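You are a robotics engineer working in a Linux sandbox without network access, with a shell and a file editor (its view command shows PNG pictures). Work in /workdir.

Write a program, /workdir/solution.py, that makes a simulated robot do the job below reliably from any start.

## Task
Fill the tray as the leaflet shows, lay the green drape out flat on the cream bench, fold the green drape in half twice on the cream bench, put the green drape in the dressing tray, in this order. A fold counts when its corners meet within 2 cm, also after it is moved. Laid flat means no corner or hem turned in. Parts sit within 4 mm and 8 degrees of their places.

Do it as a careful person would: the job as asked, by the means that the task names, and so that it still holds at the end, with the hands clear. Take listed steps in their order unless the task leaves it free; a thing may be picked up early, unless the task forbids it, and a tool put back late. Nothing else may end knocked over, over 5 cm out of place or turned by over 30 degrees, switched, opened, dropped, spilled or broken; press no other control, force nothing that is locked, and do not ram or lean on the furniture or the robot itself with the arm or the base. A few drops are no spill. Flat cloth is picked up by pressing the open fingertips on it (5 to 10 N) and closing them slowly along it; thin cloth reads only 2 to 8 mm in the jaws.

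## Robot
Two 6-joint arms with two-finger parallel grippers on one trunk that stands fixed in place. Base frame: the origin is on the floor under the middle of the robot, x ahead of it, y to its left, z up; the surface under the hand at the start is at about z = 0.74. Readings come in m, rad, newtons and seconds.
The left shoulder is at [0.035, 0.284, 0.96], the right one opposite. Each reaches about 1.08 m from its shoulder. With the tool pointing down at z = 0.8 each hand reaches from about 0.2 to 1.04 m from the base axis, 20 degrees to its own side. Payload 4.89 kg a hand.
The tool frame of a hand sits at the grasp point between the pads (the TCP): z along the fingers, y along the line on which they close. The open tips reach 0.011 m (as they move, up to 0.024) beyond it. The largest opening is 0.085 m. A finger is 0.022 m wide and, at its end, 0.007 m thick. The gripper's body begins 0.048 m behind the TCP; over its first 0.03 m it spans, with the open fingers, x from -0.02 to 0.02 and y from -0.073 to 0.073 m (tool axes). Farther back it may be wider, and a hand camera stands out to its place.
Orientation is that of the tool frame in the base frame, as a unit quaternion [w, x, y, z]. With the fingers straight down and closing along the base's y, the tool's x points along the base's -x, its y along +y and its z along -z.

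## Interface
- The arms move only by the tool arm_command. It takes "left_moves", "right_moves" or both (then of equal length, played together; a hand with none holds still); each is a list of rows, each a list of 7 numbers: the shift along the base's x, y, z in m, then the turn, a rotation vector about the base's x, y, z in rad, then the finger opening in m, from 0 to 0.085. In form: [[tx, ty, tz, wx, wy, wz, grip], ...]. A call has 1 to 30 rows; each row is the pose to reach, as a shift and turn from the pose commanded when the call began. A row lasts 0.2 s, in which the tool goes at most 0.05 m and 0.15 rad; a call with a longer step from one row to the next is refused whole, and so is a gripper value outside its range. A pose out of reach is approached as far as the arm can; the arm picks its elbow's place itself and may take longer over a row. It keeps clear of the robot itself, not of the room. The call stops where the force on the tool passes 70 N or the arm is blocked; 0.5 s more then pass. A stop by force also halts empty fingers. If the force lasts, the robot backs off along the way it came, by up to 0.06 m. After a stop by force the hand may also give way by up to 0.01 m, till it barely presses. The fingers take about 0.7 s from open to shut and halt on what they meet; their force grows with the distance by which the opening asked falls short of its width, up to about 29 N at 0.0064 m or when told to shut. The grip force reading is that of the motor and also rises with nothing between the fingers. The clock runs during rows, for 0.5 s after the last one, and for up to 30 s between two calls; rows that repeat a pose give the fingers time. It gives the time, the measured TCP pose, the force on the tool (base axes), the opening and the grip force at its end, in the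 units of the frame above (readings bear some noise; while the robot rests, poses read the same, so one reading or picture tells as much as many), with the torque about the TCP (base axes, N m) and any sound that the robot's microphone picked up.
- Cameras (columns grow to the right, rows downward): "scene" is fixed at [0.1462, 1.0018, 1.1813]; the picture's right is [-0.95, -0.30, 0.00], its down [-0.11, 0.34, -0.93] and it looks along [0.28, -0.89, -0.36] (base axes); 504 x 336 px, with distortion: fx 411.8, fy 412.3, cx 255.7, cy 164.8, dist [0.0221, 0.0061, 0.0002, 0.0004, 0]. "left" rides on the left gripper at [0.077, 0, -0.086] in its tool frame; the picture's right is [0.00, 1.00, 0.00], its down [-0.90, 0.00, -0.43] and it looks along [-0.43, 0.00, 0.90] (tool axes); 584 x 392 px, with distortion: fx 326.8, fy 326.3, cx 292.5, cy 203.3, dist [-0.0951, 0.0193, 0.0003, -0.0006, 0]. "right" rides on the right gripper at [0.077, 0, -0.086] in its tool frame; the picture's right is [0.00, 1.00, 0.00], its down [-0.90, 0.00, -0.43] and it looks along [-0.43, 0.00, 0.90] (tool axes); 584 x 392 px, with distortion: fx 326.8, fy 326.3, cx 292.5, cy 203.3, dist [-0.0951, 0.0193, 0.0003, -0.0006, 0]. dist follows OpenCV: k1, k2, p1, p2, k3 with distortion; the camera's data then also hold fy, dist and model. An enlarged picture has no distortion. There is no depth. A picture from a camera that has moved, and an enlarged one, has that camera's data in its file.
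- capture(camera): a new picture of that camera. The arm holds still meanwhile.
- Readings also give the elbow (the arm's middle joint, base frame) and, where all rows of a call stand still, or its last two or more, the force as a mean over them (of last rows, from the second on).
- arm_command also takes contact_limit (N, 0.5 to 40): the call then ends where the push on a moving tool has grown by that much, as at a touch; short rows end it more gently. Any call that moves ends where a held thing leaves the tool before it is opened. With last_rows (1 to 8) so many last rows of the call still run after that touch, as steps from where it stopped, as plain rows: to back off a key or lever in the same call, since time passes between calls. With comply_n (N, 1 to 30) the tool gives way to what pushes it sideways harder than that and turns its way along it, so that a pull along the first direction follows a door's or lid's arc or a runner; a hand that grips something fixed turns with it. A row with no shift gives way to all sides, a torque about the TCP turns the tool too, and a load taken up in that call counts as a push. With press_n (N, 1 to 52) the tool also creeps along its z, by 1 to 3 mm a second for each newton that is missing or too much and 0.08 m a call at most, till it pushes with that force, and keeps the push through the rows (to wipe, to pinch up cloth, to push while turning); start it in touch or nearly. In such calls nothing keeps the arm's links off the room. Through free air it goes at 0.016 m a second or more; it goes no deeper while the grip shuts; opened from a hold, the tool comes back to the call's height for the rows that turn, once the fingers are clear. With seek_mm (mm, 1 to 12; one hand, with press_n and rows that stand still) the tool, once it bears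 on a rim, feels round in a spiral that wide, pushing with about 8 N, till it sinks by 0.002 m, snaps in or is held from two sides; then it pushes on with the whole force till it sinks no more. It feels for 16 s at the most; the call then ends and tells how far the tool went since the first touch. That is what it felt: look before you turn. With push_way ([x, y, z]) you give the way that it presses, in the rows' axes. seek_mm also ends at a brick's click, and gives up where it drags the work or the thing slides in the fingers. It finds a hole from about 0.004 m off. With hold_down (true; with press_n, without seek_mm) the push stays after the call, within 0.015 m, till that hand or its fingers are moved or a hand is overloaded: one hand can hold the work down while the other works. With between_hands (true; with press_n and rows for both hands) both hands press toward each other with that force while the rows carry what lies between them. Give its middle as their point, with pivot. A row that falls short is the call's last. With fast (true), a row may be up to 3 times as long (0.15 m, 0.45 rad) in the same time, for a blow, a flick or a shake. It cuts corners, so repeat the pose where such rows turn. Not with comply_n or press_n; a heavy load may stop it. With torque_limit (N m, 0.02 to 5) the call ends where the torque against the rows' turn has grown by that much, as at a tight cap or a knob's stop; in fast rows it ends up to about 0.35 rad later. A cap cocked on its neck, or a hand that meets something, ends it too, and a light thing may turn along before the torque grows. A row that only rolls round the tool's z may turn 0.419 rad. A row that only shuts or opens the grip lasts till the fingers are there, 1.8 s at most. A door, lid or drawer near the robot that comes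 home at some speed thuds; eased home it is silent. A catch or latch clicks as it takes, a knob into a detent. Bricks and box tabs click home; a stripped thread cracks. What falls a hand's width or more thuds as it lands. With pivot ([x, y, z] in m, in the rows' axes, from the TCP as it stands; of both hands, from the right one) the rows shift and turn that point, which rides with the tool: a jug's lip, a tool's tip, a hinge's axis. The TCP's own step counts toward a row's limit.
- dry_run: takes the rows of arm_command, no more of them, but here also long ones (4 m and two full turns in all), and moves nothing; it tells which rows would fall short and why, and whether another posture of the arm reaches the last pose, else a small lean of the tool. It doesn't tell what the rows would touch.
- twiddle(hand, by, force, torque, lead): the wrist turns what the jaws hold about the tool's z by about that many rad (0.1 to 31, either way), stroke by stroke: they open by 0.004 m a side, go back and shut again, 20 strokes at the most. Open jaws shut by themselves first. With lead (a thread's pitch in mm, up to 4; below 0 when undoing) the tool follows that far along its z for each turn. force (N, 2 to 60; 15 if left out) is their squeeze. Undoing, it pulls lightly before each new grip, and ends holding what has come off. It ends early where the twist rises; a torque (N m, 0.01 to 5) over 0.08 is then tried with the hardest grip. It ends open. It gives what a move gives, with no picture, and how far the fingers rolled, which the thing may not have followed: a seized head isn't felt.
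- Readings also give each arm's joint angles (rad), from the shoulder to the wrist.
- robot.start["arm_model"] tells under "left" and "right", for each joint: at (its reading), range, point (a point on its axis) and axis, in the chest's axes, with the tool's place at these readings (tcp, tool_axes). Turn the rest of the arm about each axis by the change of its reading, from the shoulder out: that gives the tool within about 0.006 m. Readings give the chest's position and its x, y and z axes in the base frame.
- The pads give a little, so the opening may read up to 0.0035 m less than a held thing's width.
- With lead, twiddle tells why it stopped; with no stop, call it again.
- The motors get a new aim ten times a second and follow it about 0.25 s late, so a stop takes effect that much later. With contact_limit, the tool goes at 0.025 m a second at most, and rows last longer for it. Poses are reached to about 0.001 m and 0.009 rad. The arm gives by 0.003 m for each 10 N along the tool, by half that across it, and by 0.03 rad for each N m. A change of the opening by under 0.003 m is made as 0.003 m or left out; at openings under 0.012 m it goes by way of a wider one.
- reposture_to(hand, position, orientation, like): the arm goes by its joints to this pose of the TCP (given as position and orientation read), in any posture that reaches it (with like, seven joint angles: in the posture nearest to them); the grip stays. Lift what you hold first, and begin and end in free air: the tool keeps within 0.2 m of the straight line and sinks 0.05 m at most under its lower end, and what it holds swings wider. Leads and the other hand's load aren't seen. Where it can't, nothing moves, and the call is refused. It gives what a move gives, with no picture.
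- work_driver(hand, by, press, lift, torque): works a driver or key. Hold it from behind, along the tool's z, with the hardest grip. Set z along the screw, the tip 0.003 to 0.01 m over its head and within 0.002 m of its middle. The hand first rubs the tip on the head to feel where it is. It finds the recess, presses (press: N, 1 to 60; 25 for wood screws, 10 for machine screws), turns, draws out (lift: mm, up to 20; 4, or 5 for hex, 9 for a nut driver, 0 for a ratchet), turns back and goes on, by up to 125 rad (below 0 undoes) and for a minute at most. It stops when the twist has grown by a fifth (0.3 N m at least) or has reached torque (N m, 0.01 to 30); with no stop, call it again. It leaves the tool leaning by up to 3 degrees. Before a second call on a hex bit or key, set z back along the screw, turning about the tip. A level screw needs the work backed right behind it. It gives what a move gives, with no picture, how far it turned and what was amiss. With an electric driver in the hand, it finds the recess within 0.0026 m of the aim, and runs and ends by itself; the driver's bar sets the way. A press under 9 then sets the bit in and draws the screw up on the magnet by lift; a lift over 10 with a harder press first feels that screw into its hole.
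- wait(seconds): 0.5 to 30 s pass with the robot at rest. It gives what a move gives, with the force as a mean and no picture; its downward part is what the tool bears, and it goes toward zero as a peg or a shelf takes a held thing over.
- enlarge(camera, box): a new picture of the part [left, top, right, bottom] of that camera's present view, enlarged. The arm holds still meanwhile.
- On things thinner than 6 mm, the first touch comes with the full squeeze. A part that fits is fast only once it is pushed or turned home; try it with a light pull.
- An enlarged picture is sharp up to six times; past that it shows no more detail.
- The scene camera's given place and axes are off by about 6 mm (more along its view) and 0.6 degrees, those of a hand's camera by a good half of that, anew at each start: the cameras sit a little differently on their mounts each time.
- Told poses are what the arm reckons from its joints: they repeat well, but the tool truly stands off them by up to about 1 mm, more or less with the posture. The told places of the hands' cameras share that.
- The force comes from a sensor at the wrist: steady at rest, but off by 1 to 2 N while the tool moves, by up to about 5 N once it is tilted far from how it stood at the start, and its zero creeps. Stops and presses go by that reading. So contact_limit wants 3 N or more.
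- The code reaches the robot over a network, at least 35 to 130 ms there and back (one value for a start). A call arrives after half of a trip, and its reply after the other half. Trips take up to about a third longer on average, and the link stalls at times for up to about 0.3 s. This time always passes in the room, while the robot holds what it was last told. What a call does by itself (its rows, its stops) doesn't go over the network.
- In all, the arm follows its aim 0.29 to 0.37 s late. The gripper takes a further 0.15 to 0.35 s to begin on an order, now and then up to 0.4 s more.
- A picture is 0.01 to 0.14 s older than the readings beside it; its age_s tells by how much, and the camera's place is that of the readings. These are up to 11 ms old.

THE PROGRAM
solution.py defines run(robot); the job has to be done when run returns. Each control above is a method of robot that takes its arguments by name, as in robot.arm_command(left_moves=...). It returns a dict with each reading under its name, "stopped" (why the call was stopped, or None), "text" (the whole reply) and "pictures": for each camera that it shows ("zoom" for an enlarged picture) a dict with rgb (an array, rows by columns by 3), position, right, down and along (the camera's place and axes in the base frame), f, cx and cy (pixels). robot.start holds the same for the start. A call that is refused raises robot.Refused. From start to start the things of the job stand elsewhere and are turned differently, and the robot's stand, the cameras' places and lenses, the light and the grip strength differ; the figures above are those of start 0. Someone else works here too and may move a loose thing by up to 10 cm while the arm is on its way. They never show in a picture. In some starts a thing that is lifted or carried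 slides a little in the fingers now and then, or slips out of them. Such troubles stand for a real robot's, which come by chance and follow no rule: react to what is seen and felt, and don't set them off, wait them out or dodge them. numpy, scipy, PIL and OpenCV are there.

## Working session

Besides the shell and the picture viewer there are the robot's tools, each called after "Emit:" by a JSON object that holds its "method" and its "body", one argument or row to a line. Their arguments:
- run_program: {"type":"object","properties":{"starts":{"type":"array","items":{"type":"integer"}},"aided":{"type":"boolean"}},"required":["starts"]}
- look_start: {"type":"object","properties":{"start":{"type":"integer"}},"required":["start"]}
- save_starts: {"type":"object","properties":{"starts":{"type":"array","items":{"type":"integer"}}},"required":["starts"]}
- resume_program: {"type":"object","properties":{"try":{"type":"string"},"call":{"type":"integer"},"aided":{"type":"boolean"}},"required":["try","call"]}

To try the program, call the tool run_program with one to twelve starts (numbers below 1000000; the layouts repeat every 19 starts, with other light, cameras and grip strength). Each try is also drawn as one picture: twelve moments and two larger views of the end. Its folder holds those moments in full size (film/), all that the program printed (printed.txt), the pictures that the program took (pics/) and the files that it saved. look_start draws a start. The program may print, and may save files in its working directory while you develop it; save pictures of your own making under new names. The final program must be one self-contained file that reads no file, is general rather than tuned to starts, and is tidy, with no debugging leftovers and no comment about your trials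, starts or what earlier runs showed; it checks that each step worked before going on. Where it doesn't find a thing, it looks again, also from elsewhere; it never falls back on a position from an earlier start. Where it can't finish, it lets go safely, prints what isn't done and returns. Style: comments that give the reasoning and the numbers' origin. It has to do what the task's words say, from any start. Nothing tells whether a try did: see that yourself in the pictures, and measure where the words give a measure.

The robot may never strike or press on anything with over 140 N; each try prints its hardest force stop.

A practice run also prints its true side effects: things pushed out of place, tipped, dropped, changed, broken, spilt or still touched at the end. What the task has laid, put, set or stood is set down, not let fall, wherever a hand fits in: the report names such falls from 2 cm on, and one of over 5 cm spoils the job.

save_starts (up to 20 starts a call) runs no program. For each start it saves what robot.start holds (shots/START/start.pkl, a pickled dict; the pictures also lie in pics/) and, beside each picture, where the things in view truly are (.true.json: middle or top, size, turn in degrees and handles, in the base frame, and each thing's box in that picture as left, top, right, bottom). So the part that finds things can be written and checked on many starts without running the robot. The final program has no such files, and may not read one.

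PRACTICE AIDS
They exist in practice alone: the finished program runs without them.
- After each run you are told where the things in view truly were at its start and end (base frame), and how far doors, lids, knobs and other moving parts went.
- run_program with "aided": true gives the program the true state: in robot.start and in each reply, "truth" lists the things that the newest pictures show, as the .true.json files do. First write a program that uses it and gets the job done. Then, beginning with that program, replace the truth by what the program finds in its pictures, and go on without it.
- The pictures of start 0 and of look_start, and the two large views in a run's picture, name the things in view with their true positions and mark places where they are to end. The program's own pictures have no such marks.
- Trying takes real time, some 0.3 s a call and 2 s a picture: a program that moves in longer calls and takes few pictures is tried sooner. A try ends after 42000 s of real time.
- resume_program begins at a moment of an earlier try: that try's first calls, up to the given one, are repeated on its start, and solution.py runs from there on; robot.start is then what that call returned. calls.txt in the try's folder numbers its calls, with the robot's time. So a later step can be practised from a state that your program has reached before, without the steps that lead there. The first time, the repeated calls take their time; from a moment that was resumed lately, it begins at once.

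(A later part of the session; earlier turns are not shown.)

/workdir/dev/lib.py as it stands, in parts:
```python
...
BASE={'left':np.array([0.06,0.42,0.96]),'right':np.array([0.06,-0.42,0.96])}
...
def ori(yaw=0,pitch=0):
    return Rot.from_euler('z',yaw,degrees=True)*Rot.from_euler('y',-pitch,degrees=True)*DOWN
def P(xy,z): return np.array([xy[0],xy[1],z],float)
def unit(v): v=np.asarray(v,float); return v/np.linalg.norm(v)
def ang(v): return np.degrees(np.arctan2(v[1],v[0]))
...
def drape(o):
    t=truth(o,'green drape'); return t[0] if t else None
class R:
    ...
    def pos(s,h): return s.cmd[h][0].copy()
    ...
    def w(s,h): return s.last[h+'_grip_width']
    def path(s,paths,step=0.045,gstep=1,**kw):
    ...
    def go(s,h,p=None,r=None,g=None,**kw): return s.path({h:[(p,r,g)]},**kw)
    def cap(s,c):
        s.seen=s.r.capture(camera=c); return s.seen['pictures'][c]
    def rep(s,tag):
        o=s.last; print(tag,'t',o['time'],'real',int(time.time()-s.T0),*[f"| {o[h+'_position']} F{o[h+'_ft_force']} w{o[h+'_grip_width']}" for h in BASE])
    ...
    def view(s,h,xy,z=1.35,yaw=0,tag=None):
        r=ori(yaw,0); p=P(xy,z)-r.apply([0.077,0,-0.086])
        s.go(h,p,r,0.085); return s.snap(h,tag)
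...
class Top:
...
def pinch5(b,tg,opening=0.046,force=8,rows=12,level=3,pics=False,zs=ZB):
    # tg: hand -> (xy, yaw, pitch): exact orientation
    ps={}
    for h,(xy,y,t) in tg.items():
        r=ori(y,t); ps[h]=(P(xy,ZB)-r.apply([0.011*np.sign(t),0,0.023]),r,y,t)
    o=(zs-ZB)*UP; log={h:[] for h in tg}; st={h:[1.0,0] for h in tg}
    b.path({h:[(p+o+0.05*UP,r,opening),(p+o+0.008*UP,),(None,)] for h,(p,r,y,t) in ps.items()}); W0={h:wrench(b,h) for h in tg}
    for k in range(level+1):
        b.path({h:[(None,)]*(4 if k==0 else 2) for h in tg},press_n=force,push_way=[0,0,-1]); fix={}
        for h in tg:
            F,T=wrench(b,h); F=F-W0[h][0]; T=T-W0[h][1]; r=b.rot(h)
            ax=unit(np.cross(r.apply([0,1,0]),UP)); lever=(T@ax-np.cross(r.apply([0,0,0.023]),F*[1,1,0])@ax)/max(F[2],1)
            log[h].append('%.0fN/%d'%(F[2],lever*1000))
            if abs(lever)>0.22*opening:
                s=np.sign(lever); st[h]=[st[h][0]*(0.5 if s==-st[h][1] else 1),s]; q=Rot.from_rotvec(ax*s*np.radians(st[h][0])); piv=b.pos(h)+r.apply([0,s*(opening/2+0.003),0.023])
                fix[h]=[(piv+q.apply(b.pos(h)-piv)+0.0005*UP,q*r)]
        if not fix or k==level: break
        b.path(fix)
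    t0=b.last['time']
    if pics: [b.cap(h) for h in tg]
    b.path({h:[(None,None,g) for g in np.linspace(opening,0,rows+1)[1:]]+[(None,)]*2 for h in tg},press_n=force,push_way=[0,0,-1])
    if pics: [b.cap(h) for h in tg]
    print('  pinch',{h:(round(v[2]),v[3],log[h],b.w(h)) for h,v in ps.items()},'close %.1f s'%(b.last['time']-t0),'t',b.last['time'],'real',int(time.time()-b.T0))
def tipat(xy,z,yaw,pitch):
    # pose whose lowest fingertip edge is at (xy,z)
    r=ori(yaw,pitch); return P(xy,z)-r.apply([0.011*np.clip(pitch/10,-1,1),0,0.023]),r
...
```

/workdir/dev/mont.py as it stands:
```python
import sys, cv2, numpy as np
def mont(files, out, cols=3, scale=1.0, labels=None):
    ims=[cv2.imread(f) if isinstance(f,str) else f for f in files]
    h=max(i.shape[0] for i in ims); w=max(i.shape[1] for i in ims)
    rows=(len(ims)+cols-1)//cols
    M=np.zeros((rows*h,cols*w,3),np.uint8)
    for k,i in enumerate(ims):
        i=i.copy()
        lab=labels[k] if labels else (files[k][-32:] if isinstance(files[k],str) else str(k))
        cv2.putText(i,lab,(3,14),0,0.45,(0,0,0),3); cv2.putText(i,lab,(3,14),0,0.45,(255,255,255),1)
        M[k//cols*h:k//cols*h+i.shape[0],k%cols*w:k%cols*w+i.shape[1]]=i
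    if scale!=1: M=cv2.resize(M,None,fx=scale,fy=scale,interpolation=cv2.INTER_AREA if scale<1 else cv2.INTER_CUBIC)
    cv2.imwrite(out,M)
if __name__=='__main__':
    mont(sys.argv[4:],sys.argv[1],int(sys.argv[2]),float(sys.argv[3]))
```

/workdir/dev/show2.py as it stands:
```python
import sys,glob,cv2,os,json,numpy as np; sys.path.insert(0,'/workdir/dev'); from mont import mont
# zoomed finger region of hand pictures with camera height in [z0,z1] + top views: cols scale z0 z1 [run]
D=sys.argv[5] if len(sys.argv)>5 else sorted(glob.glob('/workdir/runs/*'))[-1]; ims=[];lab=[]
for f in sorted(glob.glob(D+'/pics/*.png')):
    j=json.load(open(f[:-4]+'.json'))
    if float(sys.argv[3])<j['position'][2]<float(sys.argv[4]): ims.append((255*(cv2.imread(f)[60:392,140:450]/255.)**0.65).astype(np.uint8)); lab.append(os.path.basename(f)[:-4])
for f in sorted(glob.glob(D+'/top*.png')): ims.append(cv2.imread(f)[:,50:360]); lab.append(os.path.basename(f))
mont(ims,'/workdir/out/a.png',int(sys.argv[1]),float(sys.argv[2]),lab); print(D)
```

View /workdir/out/a.png

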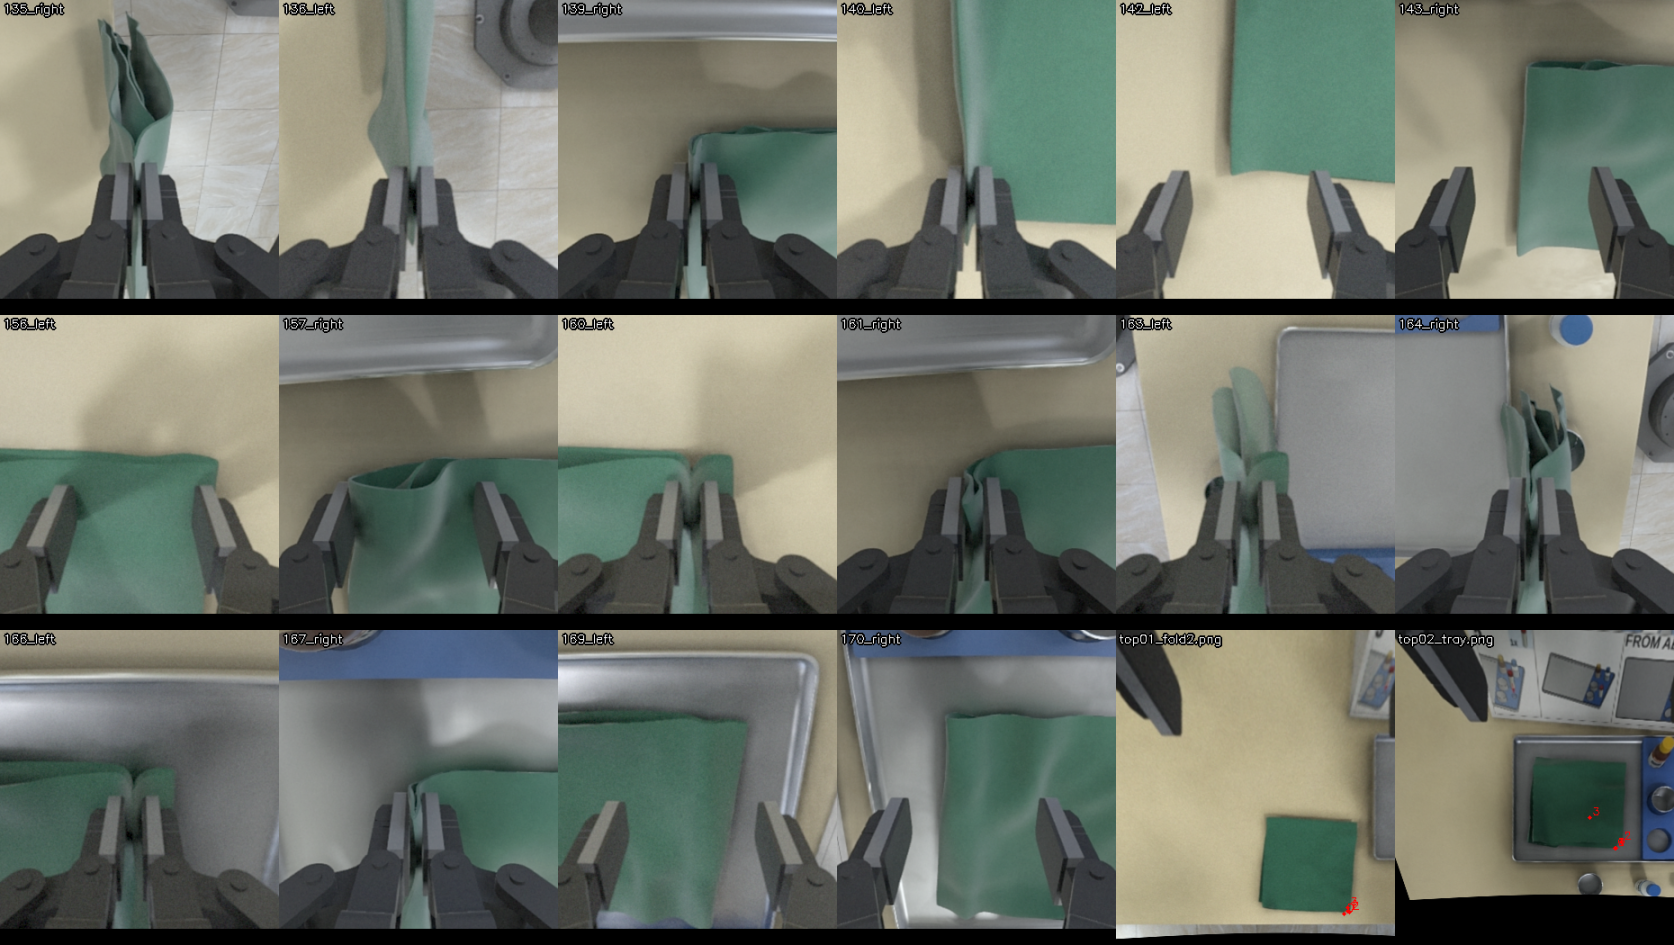

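```bash
cd /workdir
sed -n '108,120p' runs/021_start8/calls.txt
cat > dev/e17.py <<'E'
def run(robot):
    b=R(robot); b.c=np.array([0.823,0.021]); front=b.c[0]-0.365; cy=b.c[1]
    pic=b.cap('left'); c0=np.array(drape(b.seen)['own_corners'])
    T=Top(pic,(front-0.02,front+0.3,cy-0.1,cy+0.3),z=0.748); q=T.pts
    FL=q[np.argmax(q@[1,1])]; FR=q[np.argmax(q@[1,-1])]; e=unit(FL-FR); n=np.array([e[1],-e[0]]); y=ang(e); print(FL,FR)
    pinch5(b,{'left':(FL-0.032*e-0.062*n,y-180,0),'right':(FR+0.018*e-0.062*n,y,0)},force=10,opening=0.056,rows=13,pics=True,zs=ZB+0.006,level=4); print('take-up',(np.array(drape(b.seen)['own_corners'])-c0).round(3).tolist())
    s=np.linalg.norm(b.pos('left')-b.pos('right')); ty=cy-0.185-0.007; rim=front+0.13; L=0.115
    ys={'left':ty+s/2,'right':ty-s/2}; yw={'left':-90,'right':90}; T=lambda h,x,z:tipat([x,ys[h]],z,yw[h],0)
    b.path({h:[(b.pos(h)+[0,0,L+0.07],),T(h,rim-0.02,ZB+L+0.07),T(h,rim-0.02,ZB+L+0.07)] for h in BASE},step=0.03)
    [b.cap(h) for h in ys]; print('hang',drape(b.seen)['own_corners'],[b.w(h) for h in ys])
    r=L-0.02
    b.path({h:[T(h,rim+r*np.cos(a),0.762+r*np.sin(a)) for a in np.radians([105,80,55,35,15])]+[T(h,rim+0.175,0.78),T(h,rim+0.173,0.757)] for h in BASE},step=0.025)
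    [b.cap(h) for h in ys]; print('laid',drape(b.seen)['own_corners'])
    b.path({h:[(None,None,0.06),(b.pos(h)+[0,0,0.08],)] for h in ys},gstep=0.017)
    [b.cap(h) for h in ys]
    b.go('left',[0.55,0.3,1.05],ori(0)); b.c=b.c-[0,0.3]
    b.view('right',[front+0.12,ty],1.2,tag='tray'); b.rep('end')
E
cat dev/lib.py dev/e17.py > solution.py
```

```text
108 217.8 s capture
109 217.9 s capture
110 220.9 s arm_command
111 221.0 s capture
112 221.1 s capture
113 223.9 s arm_command
114 226.8 s arm_command
115 226.8 s capture
116 230.4 s arm_command
117 232.5 s arm_command
118 233.9 s arm_command
119 235.0 s arm_command
120 235.8 s arm_command
```

Emit:
{"method": "resume_program", "body": {
  "try": "021_start8",
  "call": 115,
  "aided": true
}}

```text
start 8: the program ran to its end; ended at 258 s after 24 calls; force stops 0; side effects: none; picture: runs/022_start8/film.png
truly, at the start (base frame, m): steel gallipot middle [0.563, 0.042, 0.76], turned 68.0 degrees; steel gallipot middle [0.539, -0.19, 0.76], turned 112.0 degrees; small iodine vial middle [0.552, -0.042, 0.779], turned -107.0 degrees; small spirit vial middle [0.534, -0.306, 0.779], turned 164.0 degrees; capped suture tube middle [0.499, -0.391, 0.778], turned -130.0 degrees; green drape middle [0.751, 0.179, 0.759], its own corners [[0.721, 0.19, 0.741], [0.663, 0.083, 0.741], [0.805, 0.194, 0.741], [0.801, 0.321, 0.741]], 26% lying open; cream bench top [0.823, 0.021, 0.74], turned -90.0 degrees; dressing tray top [0.723, -0.164, 0.744], turned -90.0 degrees; dressing tray middle [0.723, -0.224, 0.751], turned -90.0 degrees; leaflet middle [0.986, -0.192, 0.873], turned -94.0 degrees
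truly, at the end (base frame, m): steel gallipot middle [0.714, -0.338, 0.764], turned 70.0 degrees; steel gallipot middle [0.539, -0.19, 0.76], turned 112.0 degrees; small iodine vial middle [0.804, -0.33, 0.783], turned -107.0 degrees; small spirit vial middle [0.534, -0.306, 0.779], turned 164.0 degrees; capped suture tube middle [0.499, -0.391, 0.778], turned -130.0 degrees; green drape middle [0.67, -0.143, 0.755], its own corners [[0.536, -0.209, 0.793], [0.582, -0.135, 0.768], [0.655, -0.269, 0.745], [0.548, -0.217, 0.782]], 31% lying open; cream bench top [0.823, 0.021, 0.74], turned -90.0 degrees; dressing tray top [0.723, -0.165, 0.744], turned -90.0 degrees; dressing tray middle [0.723, -0.225, 0.751], turned -90.0 degrees; leaflet middle [0.986, -0.192, 0.873], turned -94.0 degrees
[0.68366557 0.2056641 ] [0.67263567 0.01049501]
stopped stopped in row 6 (left hand): the held thing left the tool; the commanded pose is now the 
  pinch {'left': (-93, 0, ['2N/-12', '7N/23', '9N/6'], 0.0307), 'right': (87, 0, ['7N/-1', '10N/5', '10N/6'], 0.0301)} close 3.0 s t 239.3 real 71
take-up [[0.013, -0.005, 0.001], [0.013, -0.004, 0.001], [0.014, -0.005, 0.0], [0.013, -0.005, 0.0]]
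hang [[0.478, -0.161, 0.75], [0.55, -0.133, 0.745], [0.54, -0.261, 0.811], [0.49, -0.171, 0.763]] [0.0115, 0.0128]
laid [[0.536, -0.209, 0.793], [0.582, -0.135, 0.768], [0.657, -0.265, 0.745], [0.548, -0.217, 0.782]]
  tray [[0.536, -0.209, 0.793], [0.582, -0.135, 0.768], [0.655, -0.269, 0.745], [0.548, -0.217, 0.782]] 0.31
end t 258.1 real 157 | [0.5507, 0.3002, 1.0484] F[-0.7, -0.7, 0.7] w0.0608 | [0.6551, -0.1706, 1.1123] F[0.3, 0.2, -1.0] w0.0832
```

```bash
cd /workdir; rm -f out/a.png; python3 dev/show2.py 6 0.9 0.8 1.1
```

```text
/workdir/runs/022_start8
```

View /workdir/out/a.png

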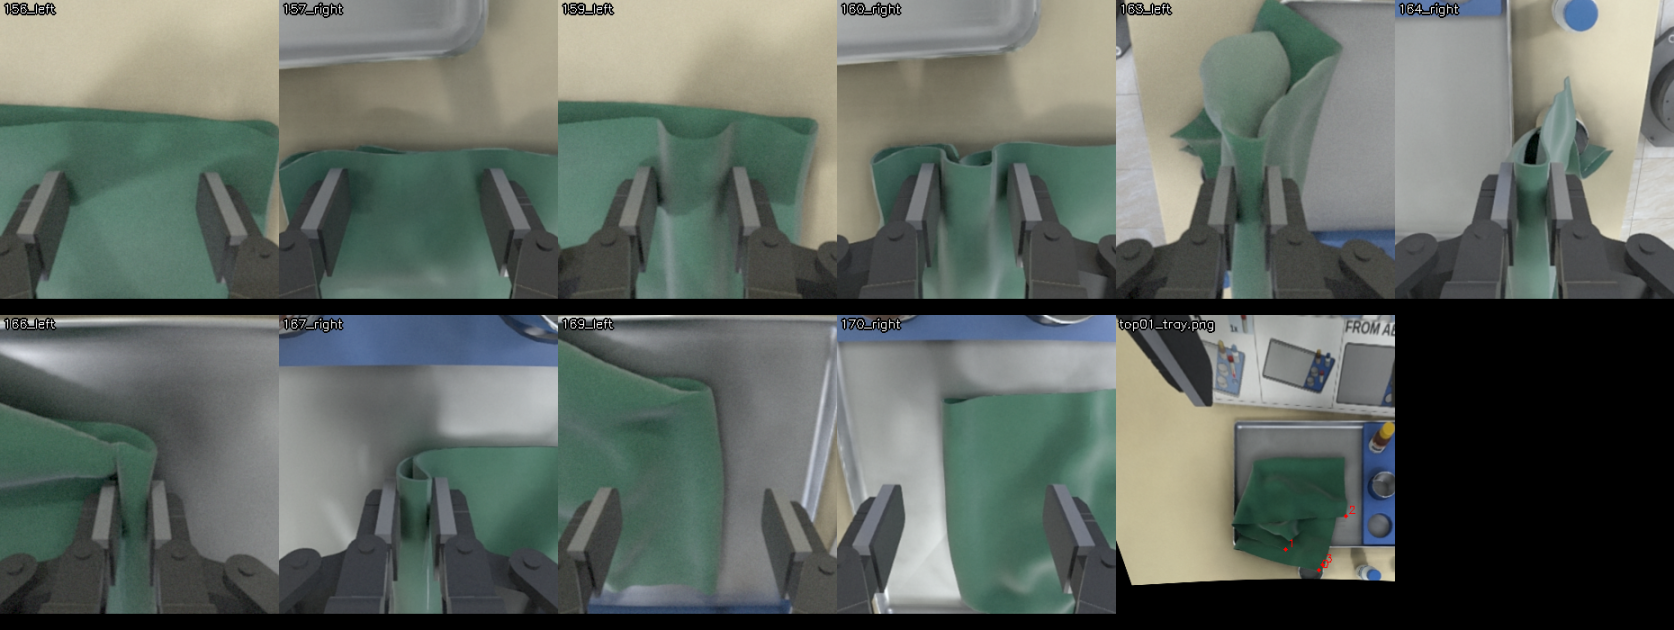

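```bash
cd /workdir; python3 - <<'E'
s=open('dev/lib.py').read()
old="    b.path({h:[(None,None,g) for g in np.linspace(opening,0,rows+1)[1:]]+[(None,)]*2 for h in tg},press_n=force,push_way=[0,0,-1])\n"
new="""    gs=list(np.linspace(opening,0,rows+1)[1:])+[0]
    for k in range(4):
        o=b.path({h:[(None,None,g) for g in gs] for h in tg},press_n=force,push_way=[0,0,-1])
        if not o['stopped']: break
        w=max(b.w(h) for h in tg); gs=[g for g in gs if g<w-0.002]+[0]; b.g.update({h:w for h in tg})
"""
assert old in s
open('dev/lib.py','w').write(s.replace(old,new))
E
cat dev/lib.py dev/e17.py > solution.py
```

```text
(no output)
```

Emit:
{"method": "resume_program", "body": {
  "try": "021_start8",
  "call": 115,
  "aided": true
}}

```text
start 8: the program ran to its end; ended at 260 s after 24 calls; force stops 0; side effects: none; picture: runs/023_start8/film.png
truly, at the start (base frame, m): steel gallipot middle [0.563, 0.042, 0.76], turned 68.0 degrees; steel gallipot middle [0.539, -0.19, 0.76], turned 112.0 degrees; small iodine vial middle [0.552, -0.042, 0.779], turned -107.0 degrees; small spirit vial middle [0.534, -0.306, 0.779], turned 164.0 degrees; capped suture tube middle [0.499, -0.391, 0.778], turned -130.0 degrees; green drape middle [0.751, 0.179, 0.759], its own corners [[0.721, 0.19, 0.741], [0.663, 0.083, 0.741], [0.805, 0.194, 0.741], [0.801, 0.321, 0.741]], 26% lying open; cream bench top [0.823, 0.021, 0.74], turned -90.0 degrees; dressing tray top [0.723, -0.164, 0.744], turned -90.0 degrees; dressing tray middle [0.723, -0.224, 0.751], turned -90.0 degrees; leaflet middle [0.986, -0.192, 0.873], turned -94.0 degrees
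truly, at the end (base frame, m): steel gallipot middle [0.714, -0.338, 0.764], turned 70.0 degrees; steel gallipot middle [0.54, -0.19, 0.76], turned 112.0 degrees; small iodine vial middle [0.804, -0.33, 0.783], turned -107.0 degrees; small spirit vial middle [0.534, -0.306, 0.779], turned 164.0 degrees; capped suture tube middle [0.499, -0.391, 0.778], turned -130.0 degrees; green drape middle [0.676, -0.129, 0.758], its own corners [[0.552, -0.159, 0.781], [0.615, -0.101, 0.75], [0.655, -0.27, 0.745], [0.562, -0.176, 0.775]], 26% lying open; cream bench top [0.823, 0.021, 0.74], turned -90.0 degrees; dressing tray top [0.723, -0.165, 0.744], turned -90.0 degrees; dressing tray middle [0.723, -0.225, 0.751], turned -90.0 degrees; leaflet middle [0.986, -0.192, 0.873], turned -94.0 degrees
[0.68377354 0.2055906 ] [0.67261139 0.01025687]
  pinch {'left': (-93, 0, ['2N/27', '9N/-12', '10N/-3'], 0.0128), 'right': (87, 0, ['7N/3', '10N/2', '10N/0'], 0.0136)} close 4.6 s t 240.9 real 81
take-up [[0.015, -0.003, 0.001], [0.014, -0.001, 0.001], [0.024, -0.005, 0.0], [0.014, -0.003, 0.0]]
hang [[0.471, -0.137, 0.741], [0.554, -0.099, 0.747], [0.543, -0.252, 0.807], [0.477, -0.157, 0.741]] [0.0128, 0.0131]
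laid [[0.552, -0.159, 0.779], [0.616, -0.101, 0.75], [0.655, -0.267, 0.745], [0.562, -0.176, 0.775]]
  tray [[0.552, -0.159, 0.781], [0.615, -0.101, 0.75], [0.655, -0.27, 0.745], [0.562, -0.176, 0.775]] 0.26
end t 259.9 real 169 | [0.5501, 0.3008, 1.0454] F[-1.1, -0.9, 0.3] w0.0608 | [0.6545, -0.1718, 1.1085] F[0.5, 0.2, -0.3] w0.0851
```

```bash
cd /workdir; rm -f out/a.png; python3 dev/show2.py 6 0.9 0.8 1.1
```

```text
/workdir/runs/023_start8
```

View /workdir/out/a.png

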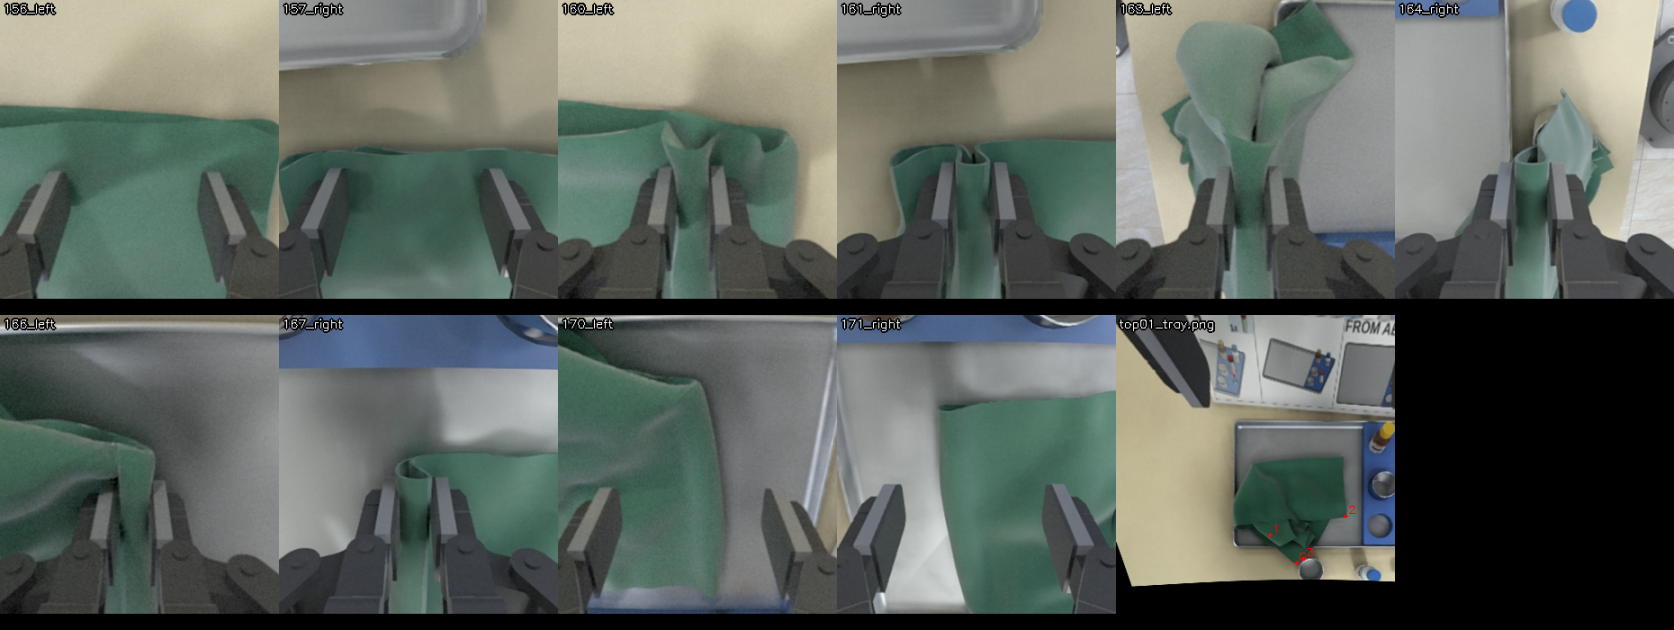

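```bash
cd /workdir
cat > dev/e18.py <<'E'
def run(robot):
    b=R(robot); b.c=np.array([0.823,0.021]); front=b.c[0]-0.365; cy=b.c[1]
    pic=b.cap('left'); c0=np.array(drape(b.seen)['own_corners'])
    T=Top(pic,(front-0.02,front+0.3,cy-0.1,cy+0.3),z=0.748); q=T.pts
    FL=q[np.argmax(q@[1,1])]; FR=q[np.argmax(q@[1,-1])]; e=unit(FL-FR); n=np.array([e[1],-e[0]]); y=ang(e); print(FL,FR)
    op=0.044; tab=0.031; roll=Rot.from_rotvec(P(e,0)*np.radians(4))
    tg={'left':(FL-0.032*e-tab*n,roll*ori(y-180)),'right':(FR+0.018*e-tab*n,roll*ori(y))}
    at=lambda h,w,z:P(tg[h][0]+n*w/2,z)-tg[h][1].apply([0,0,0.021])
    b.path({h:[(at(h,op,ZB+0.07),tg[h][1],op),(at(h,op,ZB+0.016),),(None,)] for h in tg})
    b.path({h:[(None,)]*5 for h in tg},press_n=8,push_way=[0,0,-1]); b.rep('pressed'); print([b.last[h+'_ft_torque'] for h in tg])
    [b.cap(h) for h in tg]
    for w0,w1 in ((op,0.024),(0.024,0)):
        ws=np.linspace(w0,w1,7)[1:]
        b.path({h:[(b.pos(h)-P(n,0)*(w0-max(w,0.006))/2,None,w) for w in ws]+[(None,)] for h in tg},press_n=8,push_way=[0,0,-1]); b.rep('closing')
        [b.cap(h) for h in tg]; print('take-up',(np.array(drape(b.seen)['own_corners'])-c0).round(3).tolist())
    s=np.linalg.norm(b.pos('left')-b.pos('right')); ty=cy-0.185-0.007; rim=front+0.13; L=0.165
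    ys={'left':ty+s/2,'right':ty-s/2}; yw={'left':-90,'right':90}; T=lambda h,x,z:tipat([x,ys[h]],z,yw[h],0)
    b.path({h:[(b.pos(h)+[0,0,L+0.07],),T(h,rim-0.02,ZB+L+0.07),T(h,rim-0.02,ZB+L+0.07)] for h in BASE},step=0.03)
    [b.cap(h) for h in ys]; print('hang',drape(b.seen)['own_corners'],[b.w(h) for h in ys])
    r=L-0.025
    b.path({h:[T(h,rim+r*np.cos(a),0.762+r*np.sin(a)) for a in np.radians([110,80,55,35,15])]+[T(h,rim+0.175,0.775),T(h,rim+0.2,0.758)] for h in BASE},step=0.025)
    print('laid',drape(b.seen)['own_corners'])
    b.path({h:[(None,None,0.06),(b.pos(h)+[0,0,0.08],)] for h in ys},gstep=0.017)
    [b.cap(h) for h in ys]
    b.go('left',[0.55,0.3,1.05],ori(0)); b.c=b.c-[0,0.3]
    b.view('right',[front+0.12,ty],1.2,tag='tray'); b.rep('end')
E
cat dev/lib.py dev/e18.py > solution.py
```

```text
(no output)
```

Emit:
{"method": "resume_program", "body": {
  "try": "021_start8",
  "call": 115,
  "aided": true
}}

```text
start 8: the program ran to its end; ended at 255 s after 21 calls; force stops 0; side effects: none; picture: runs/024_start8/film.png
truly, at the start (base frame, m): steel gallipot middle [0.563, 0.042, 0.76], turned 68.0 degrees; steel gallipot middle [0.539, -0.19, 0.76], turned 112.0 degrees; small iodine vial middle [0.552, -0.042, 0.779], turned -107.0 degrees; small spirit vial middle [0.534, -0.306, 0.779], turned 164.0 degrees; capped suture tube middle [0.499, -0.391, 0.778], turned -130.0 degrees; green drape middle [0.751, 0.179, 0.759], its own corners [[0.721, 0.19, 0.741], [0.663, 0.083, 0.741], [0.805, 0.194, 0.741], [0.801, 0.321, 0.741]], 26% lying open; cream bench top [0.823, 0.021, 0.74], turned -90.0 degrees; dressing tray top [0.723, -0.164, 0.744], turned -90.0 degrees; dressing tray middle [0.723, -0.224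, 0.751], turned -90.0 degrees; leaflet middle [0.986, -0.192, 0.873], turned -94.0 degrees
truly, at the end (base frame, m): steel gallipot middle [0.714, -0.338, 0.764], turned 70.0 degrees; steel gallipot middle [0.539, -0.19, 0.76], turned 112.0 degrees; small iodine vial middle [0.804, -0.33, 0.783], turned -107.0 degrees; small spirit vial middle [0.534, -0.306, 0.779], turned 164.0 degrees; capped suture tube middle [0.499, -0.391, 0.778], turned -130.0 degrees; green drape middle [0.701, -0.165, 0.749], its own corners [[0.604, -0.257, 0.746], [0.632, -0.231, 0.748], [0.61, -0.258, 0.751], [0.608, -0.254, 0.745]], 25% lying open; cream bench top [0.823, 0.021, 0.74], turned -90.0 degrees; dressing tray top [0.723, -0.165, 0.744], turned -90.0 degrees; dressing tray middle [0.723, -0.225, 0.751], turned -90.0 degrees; leaflet middle [0.986, -0.192, 0.873], turned -94.0 degrees
[0.68377354 0.2055906 ] [0.67261139 0.01025687]
pressed t 232.3 real 15 | [0.6752, 0.1744, 0.7652] F[-0.8, 0.1, 1.1] w0.0445 | [0.6663, 0.0289, 0.7646] F[0.0, -0.4, 3.8] w0.0448
[[-0.02, -0.14, 0.03], [0.05, 0.13, -0.01]]
closing t 234.5 real 32 | [0.6658, 0.1743, 0.7656] F[0.5, 0.1, 7.1] w0.0243 | [0.6575, 0.0295, 0.767] F[1.0, -0.7, 8.1] w0.0224
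take-up [[0.001, 0.0, 0.0], [0.001, 0.001, 0.0], [0.001, 0.0, 0.0], [0.001, 0.0, 0.0]]
closing t 237.1 real 59 | [0.6566, 0.1751, 0.7675] F[0.6, -0.2, 7.3] w0.0067 | [0.6488, 0.0297, 0.7676] F[2.1, 1.4, 8.9] w0.0032
take-up [[-0.002, -0.001, 0.001], [-0.002, -0.001, 0.0], [-0.001, -0.003, -0.001], [-0.002, -0.001, 0.0]]
hang [[0.566, -0.256, 0.784], [0.567, -0.242, 0.798], [0.554, -0.258, 0.795], [0.576, -0.253, 0.786]] [0.0048, 0.0029]
laid [[0.566, -0.256, 0.784], [0.567, -0.242, 0.798], [0.554, -0.258, 0.795], [0.576, -0.253, 0.786]]
  tray [[0.604, -0.257, 0.746], [0.632, -0.231, 0.748], [0.61, -0.258, 0.751], [0.608, -0.254, 0.745]] 0.25
end t 255.2 real 166 | [0.5497, 0.2996, 1.046] F[-1.1, -0.2, 0.1] w0.06 | [0.6532, -0.171, 1.1095] F[0.1, -0.3, -0.5] w0.0832
```

```bash
cd /workdir; rm -f out/a.png; python3 dev/show2.py 6 0.9 0.8 1.1
```

```text
/workdir/runs/024_start8
```

View /workdir/out/a.png

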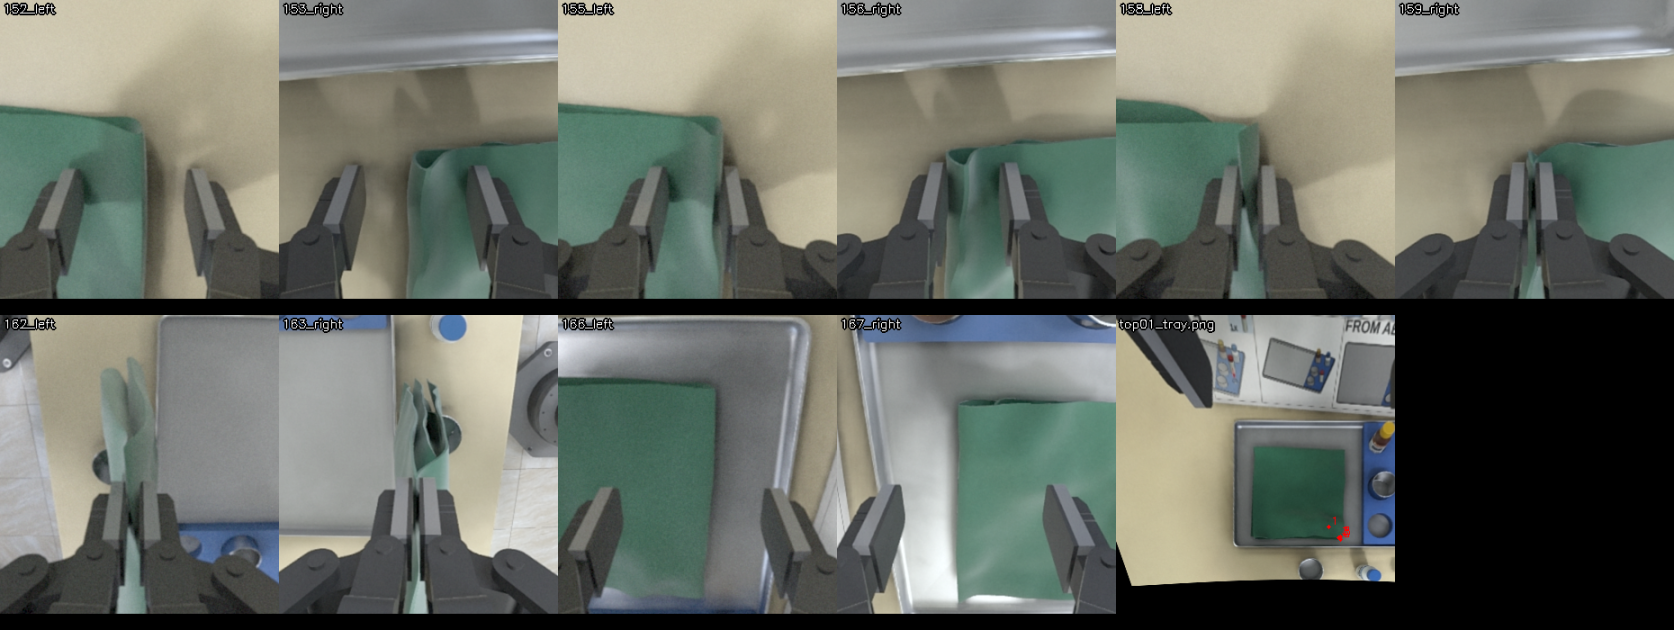

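```bash
cd /workdir
ls runs/005_start7/pics/*.png | xargs -n1 basename | tr '\n' ' '; grep -n -i "left the tool\|MOVED" runs/005_start7/printed.txt | cut -c1-200; rm -f out/a.png; python3 dev/mont.py out/a.png 3 1 $(ls runs/005_start7/pics/*right.png | sed -n '2,6p;8p')
```

```text
000_left.png 000_right.png 000_scene.png 002_right.png 004_right.png 007_right.png 009_right.png 012_right.png 014_right.png 015_left.png 016_scene.png 018_right.png 022_right.png 025_right.png 029_right.png 032_right.png 033_left.png 034_scene.png 036_right.png 040_right.png 042_right.png 047_right.png 049_right.png 050_left.png 052_scene.png 054_right.png 058_right.png 060_right.png 067_right.png 070_right.png 071_left.png 072_scene.png 074_right.png 078_right.png 080_right.png 085_right.png 088_right.png 089_left.png 090_scene.png 092_right.png 095_right.png 098_right.png 103_right.png 105_right.png 18:stopped stopped in row 5 (right hand): the held thing left the tool; the comma
```

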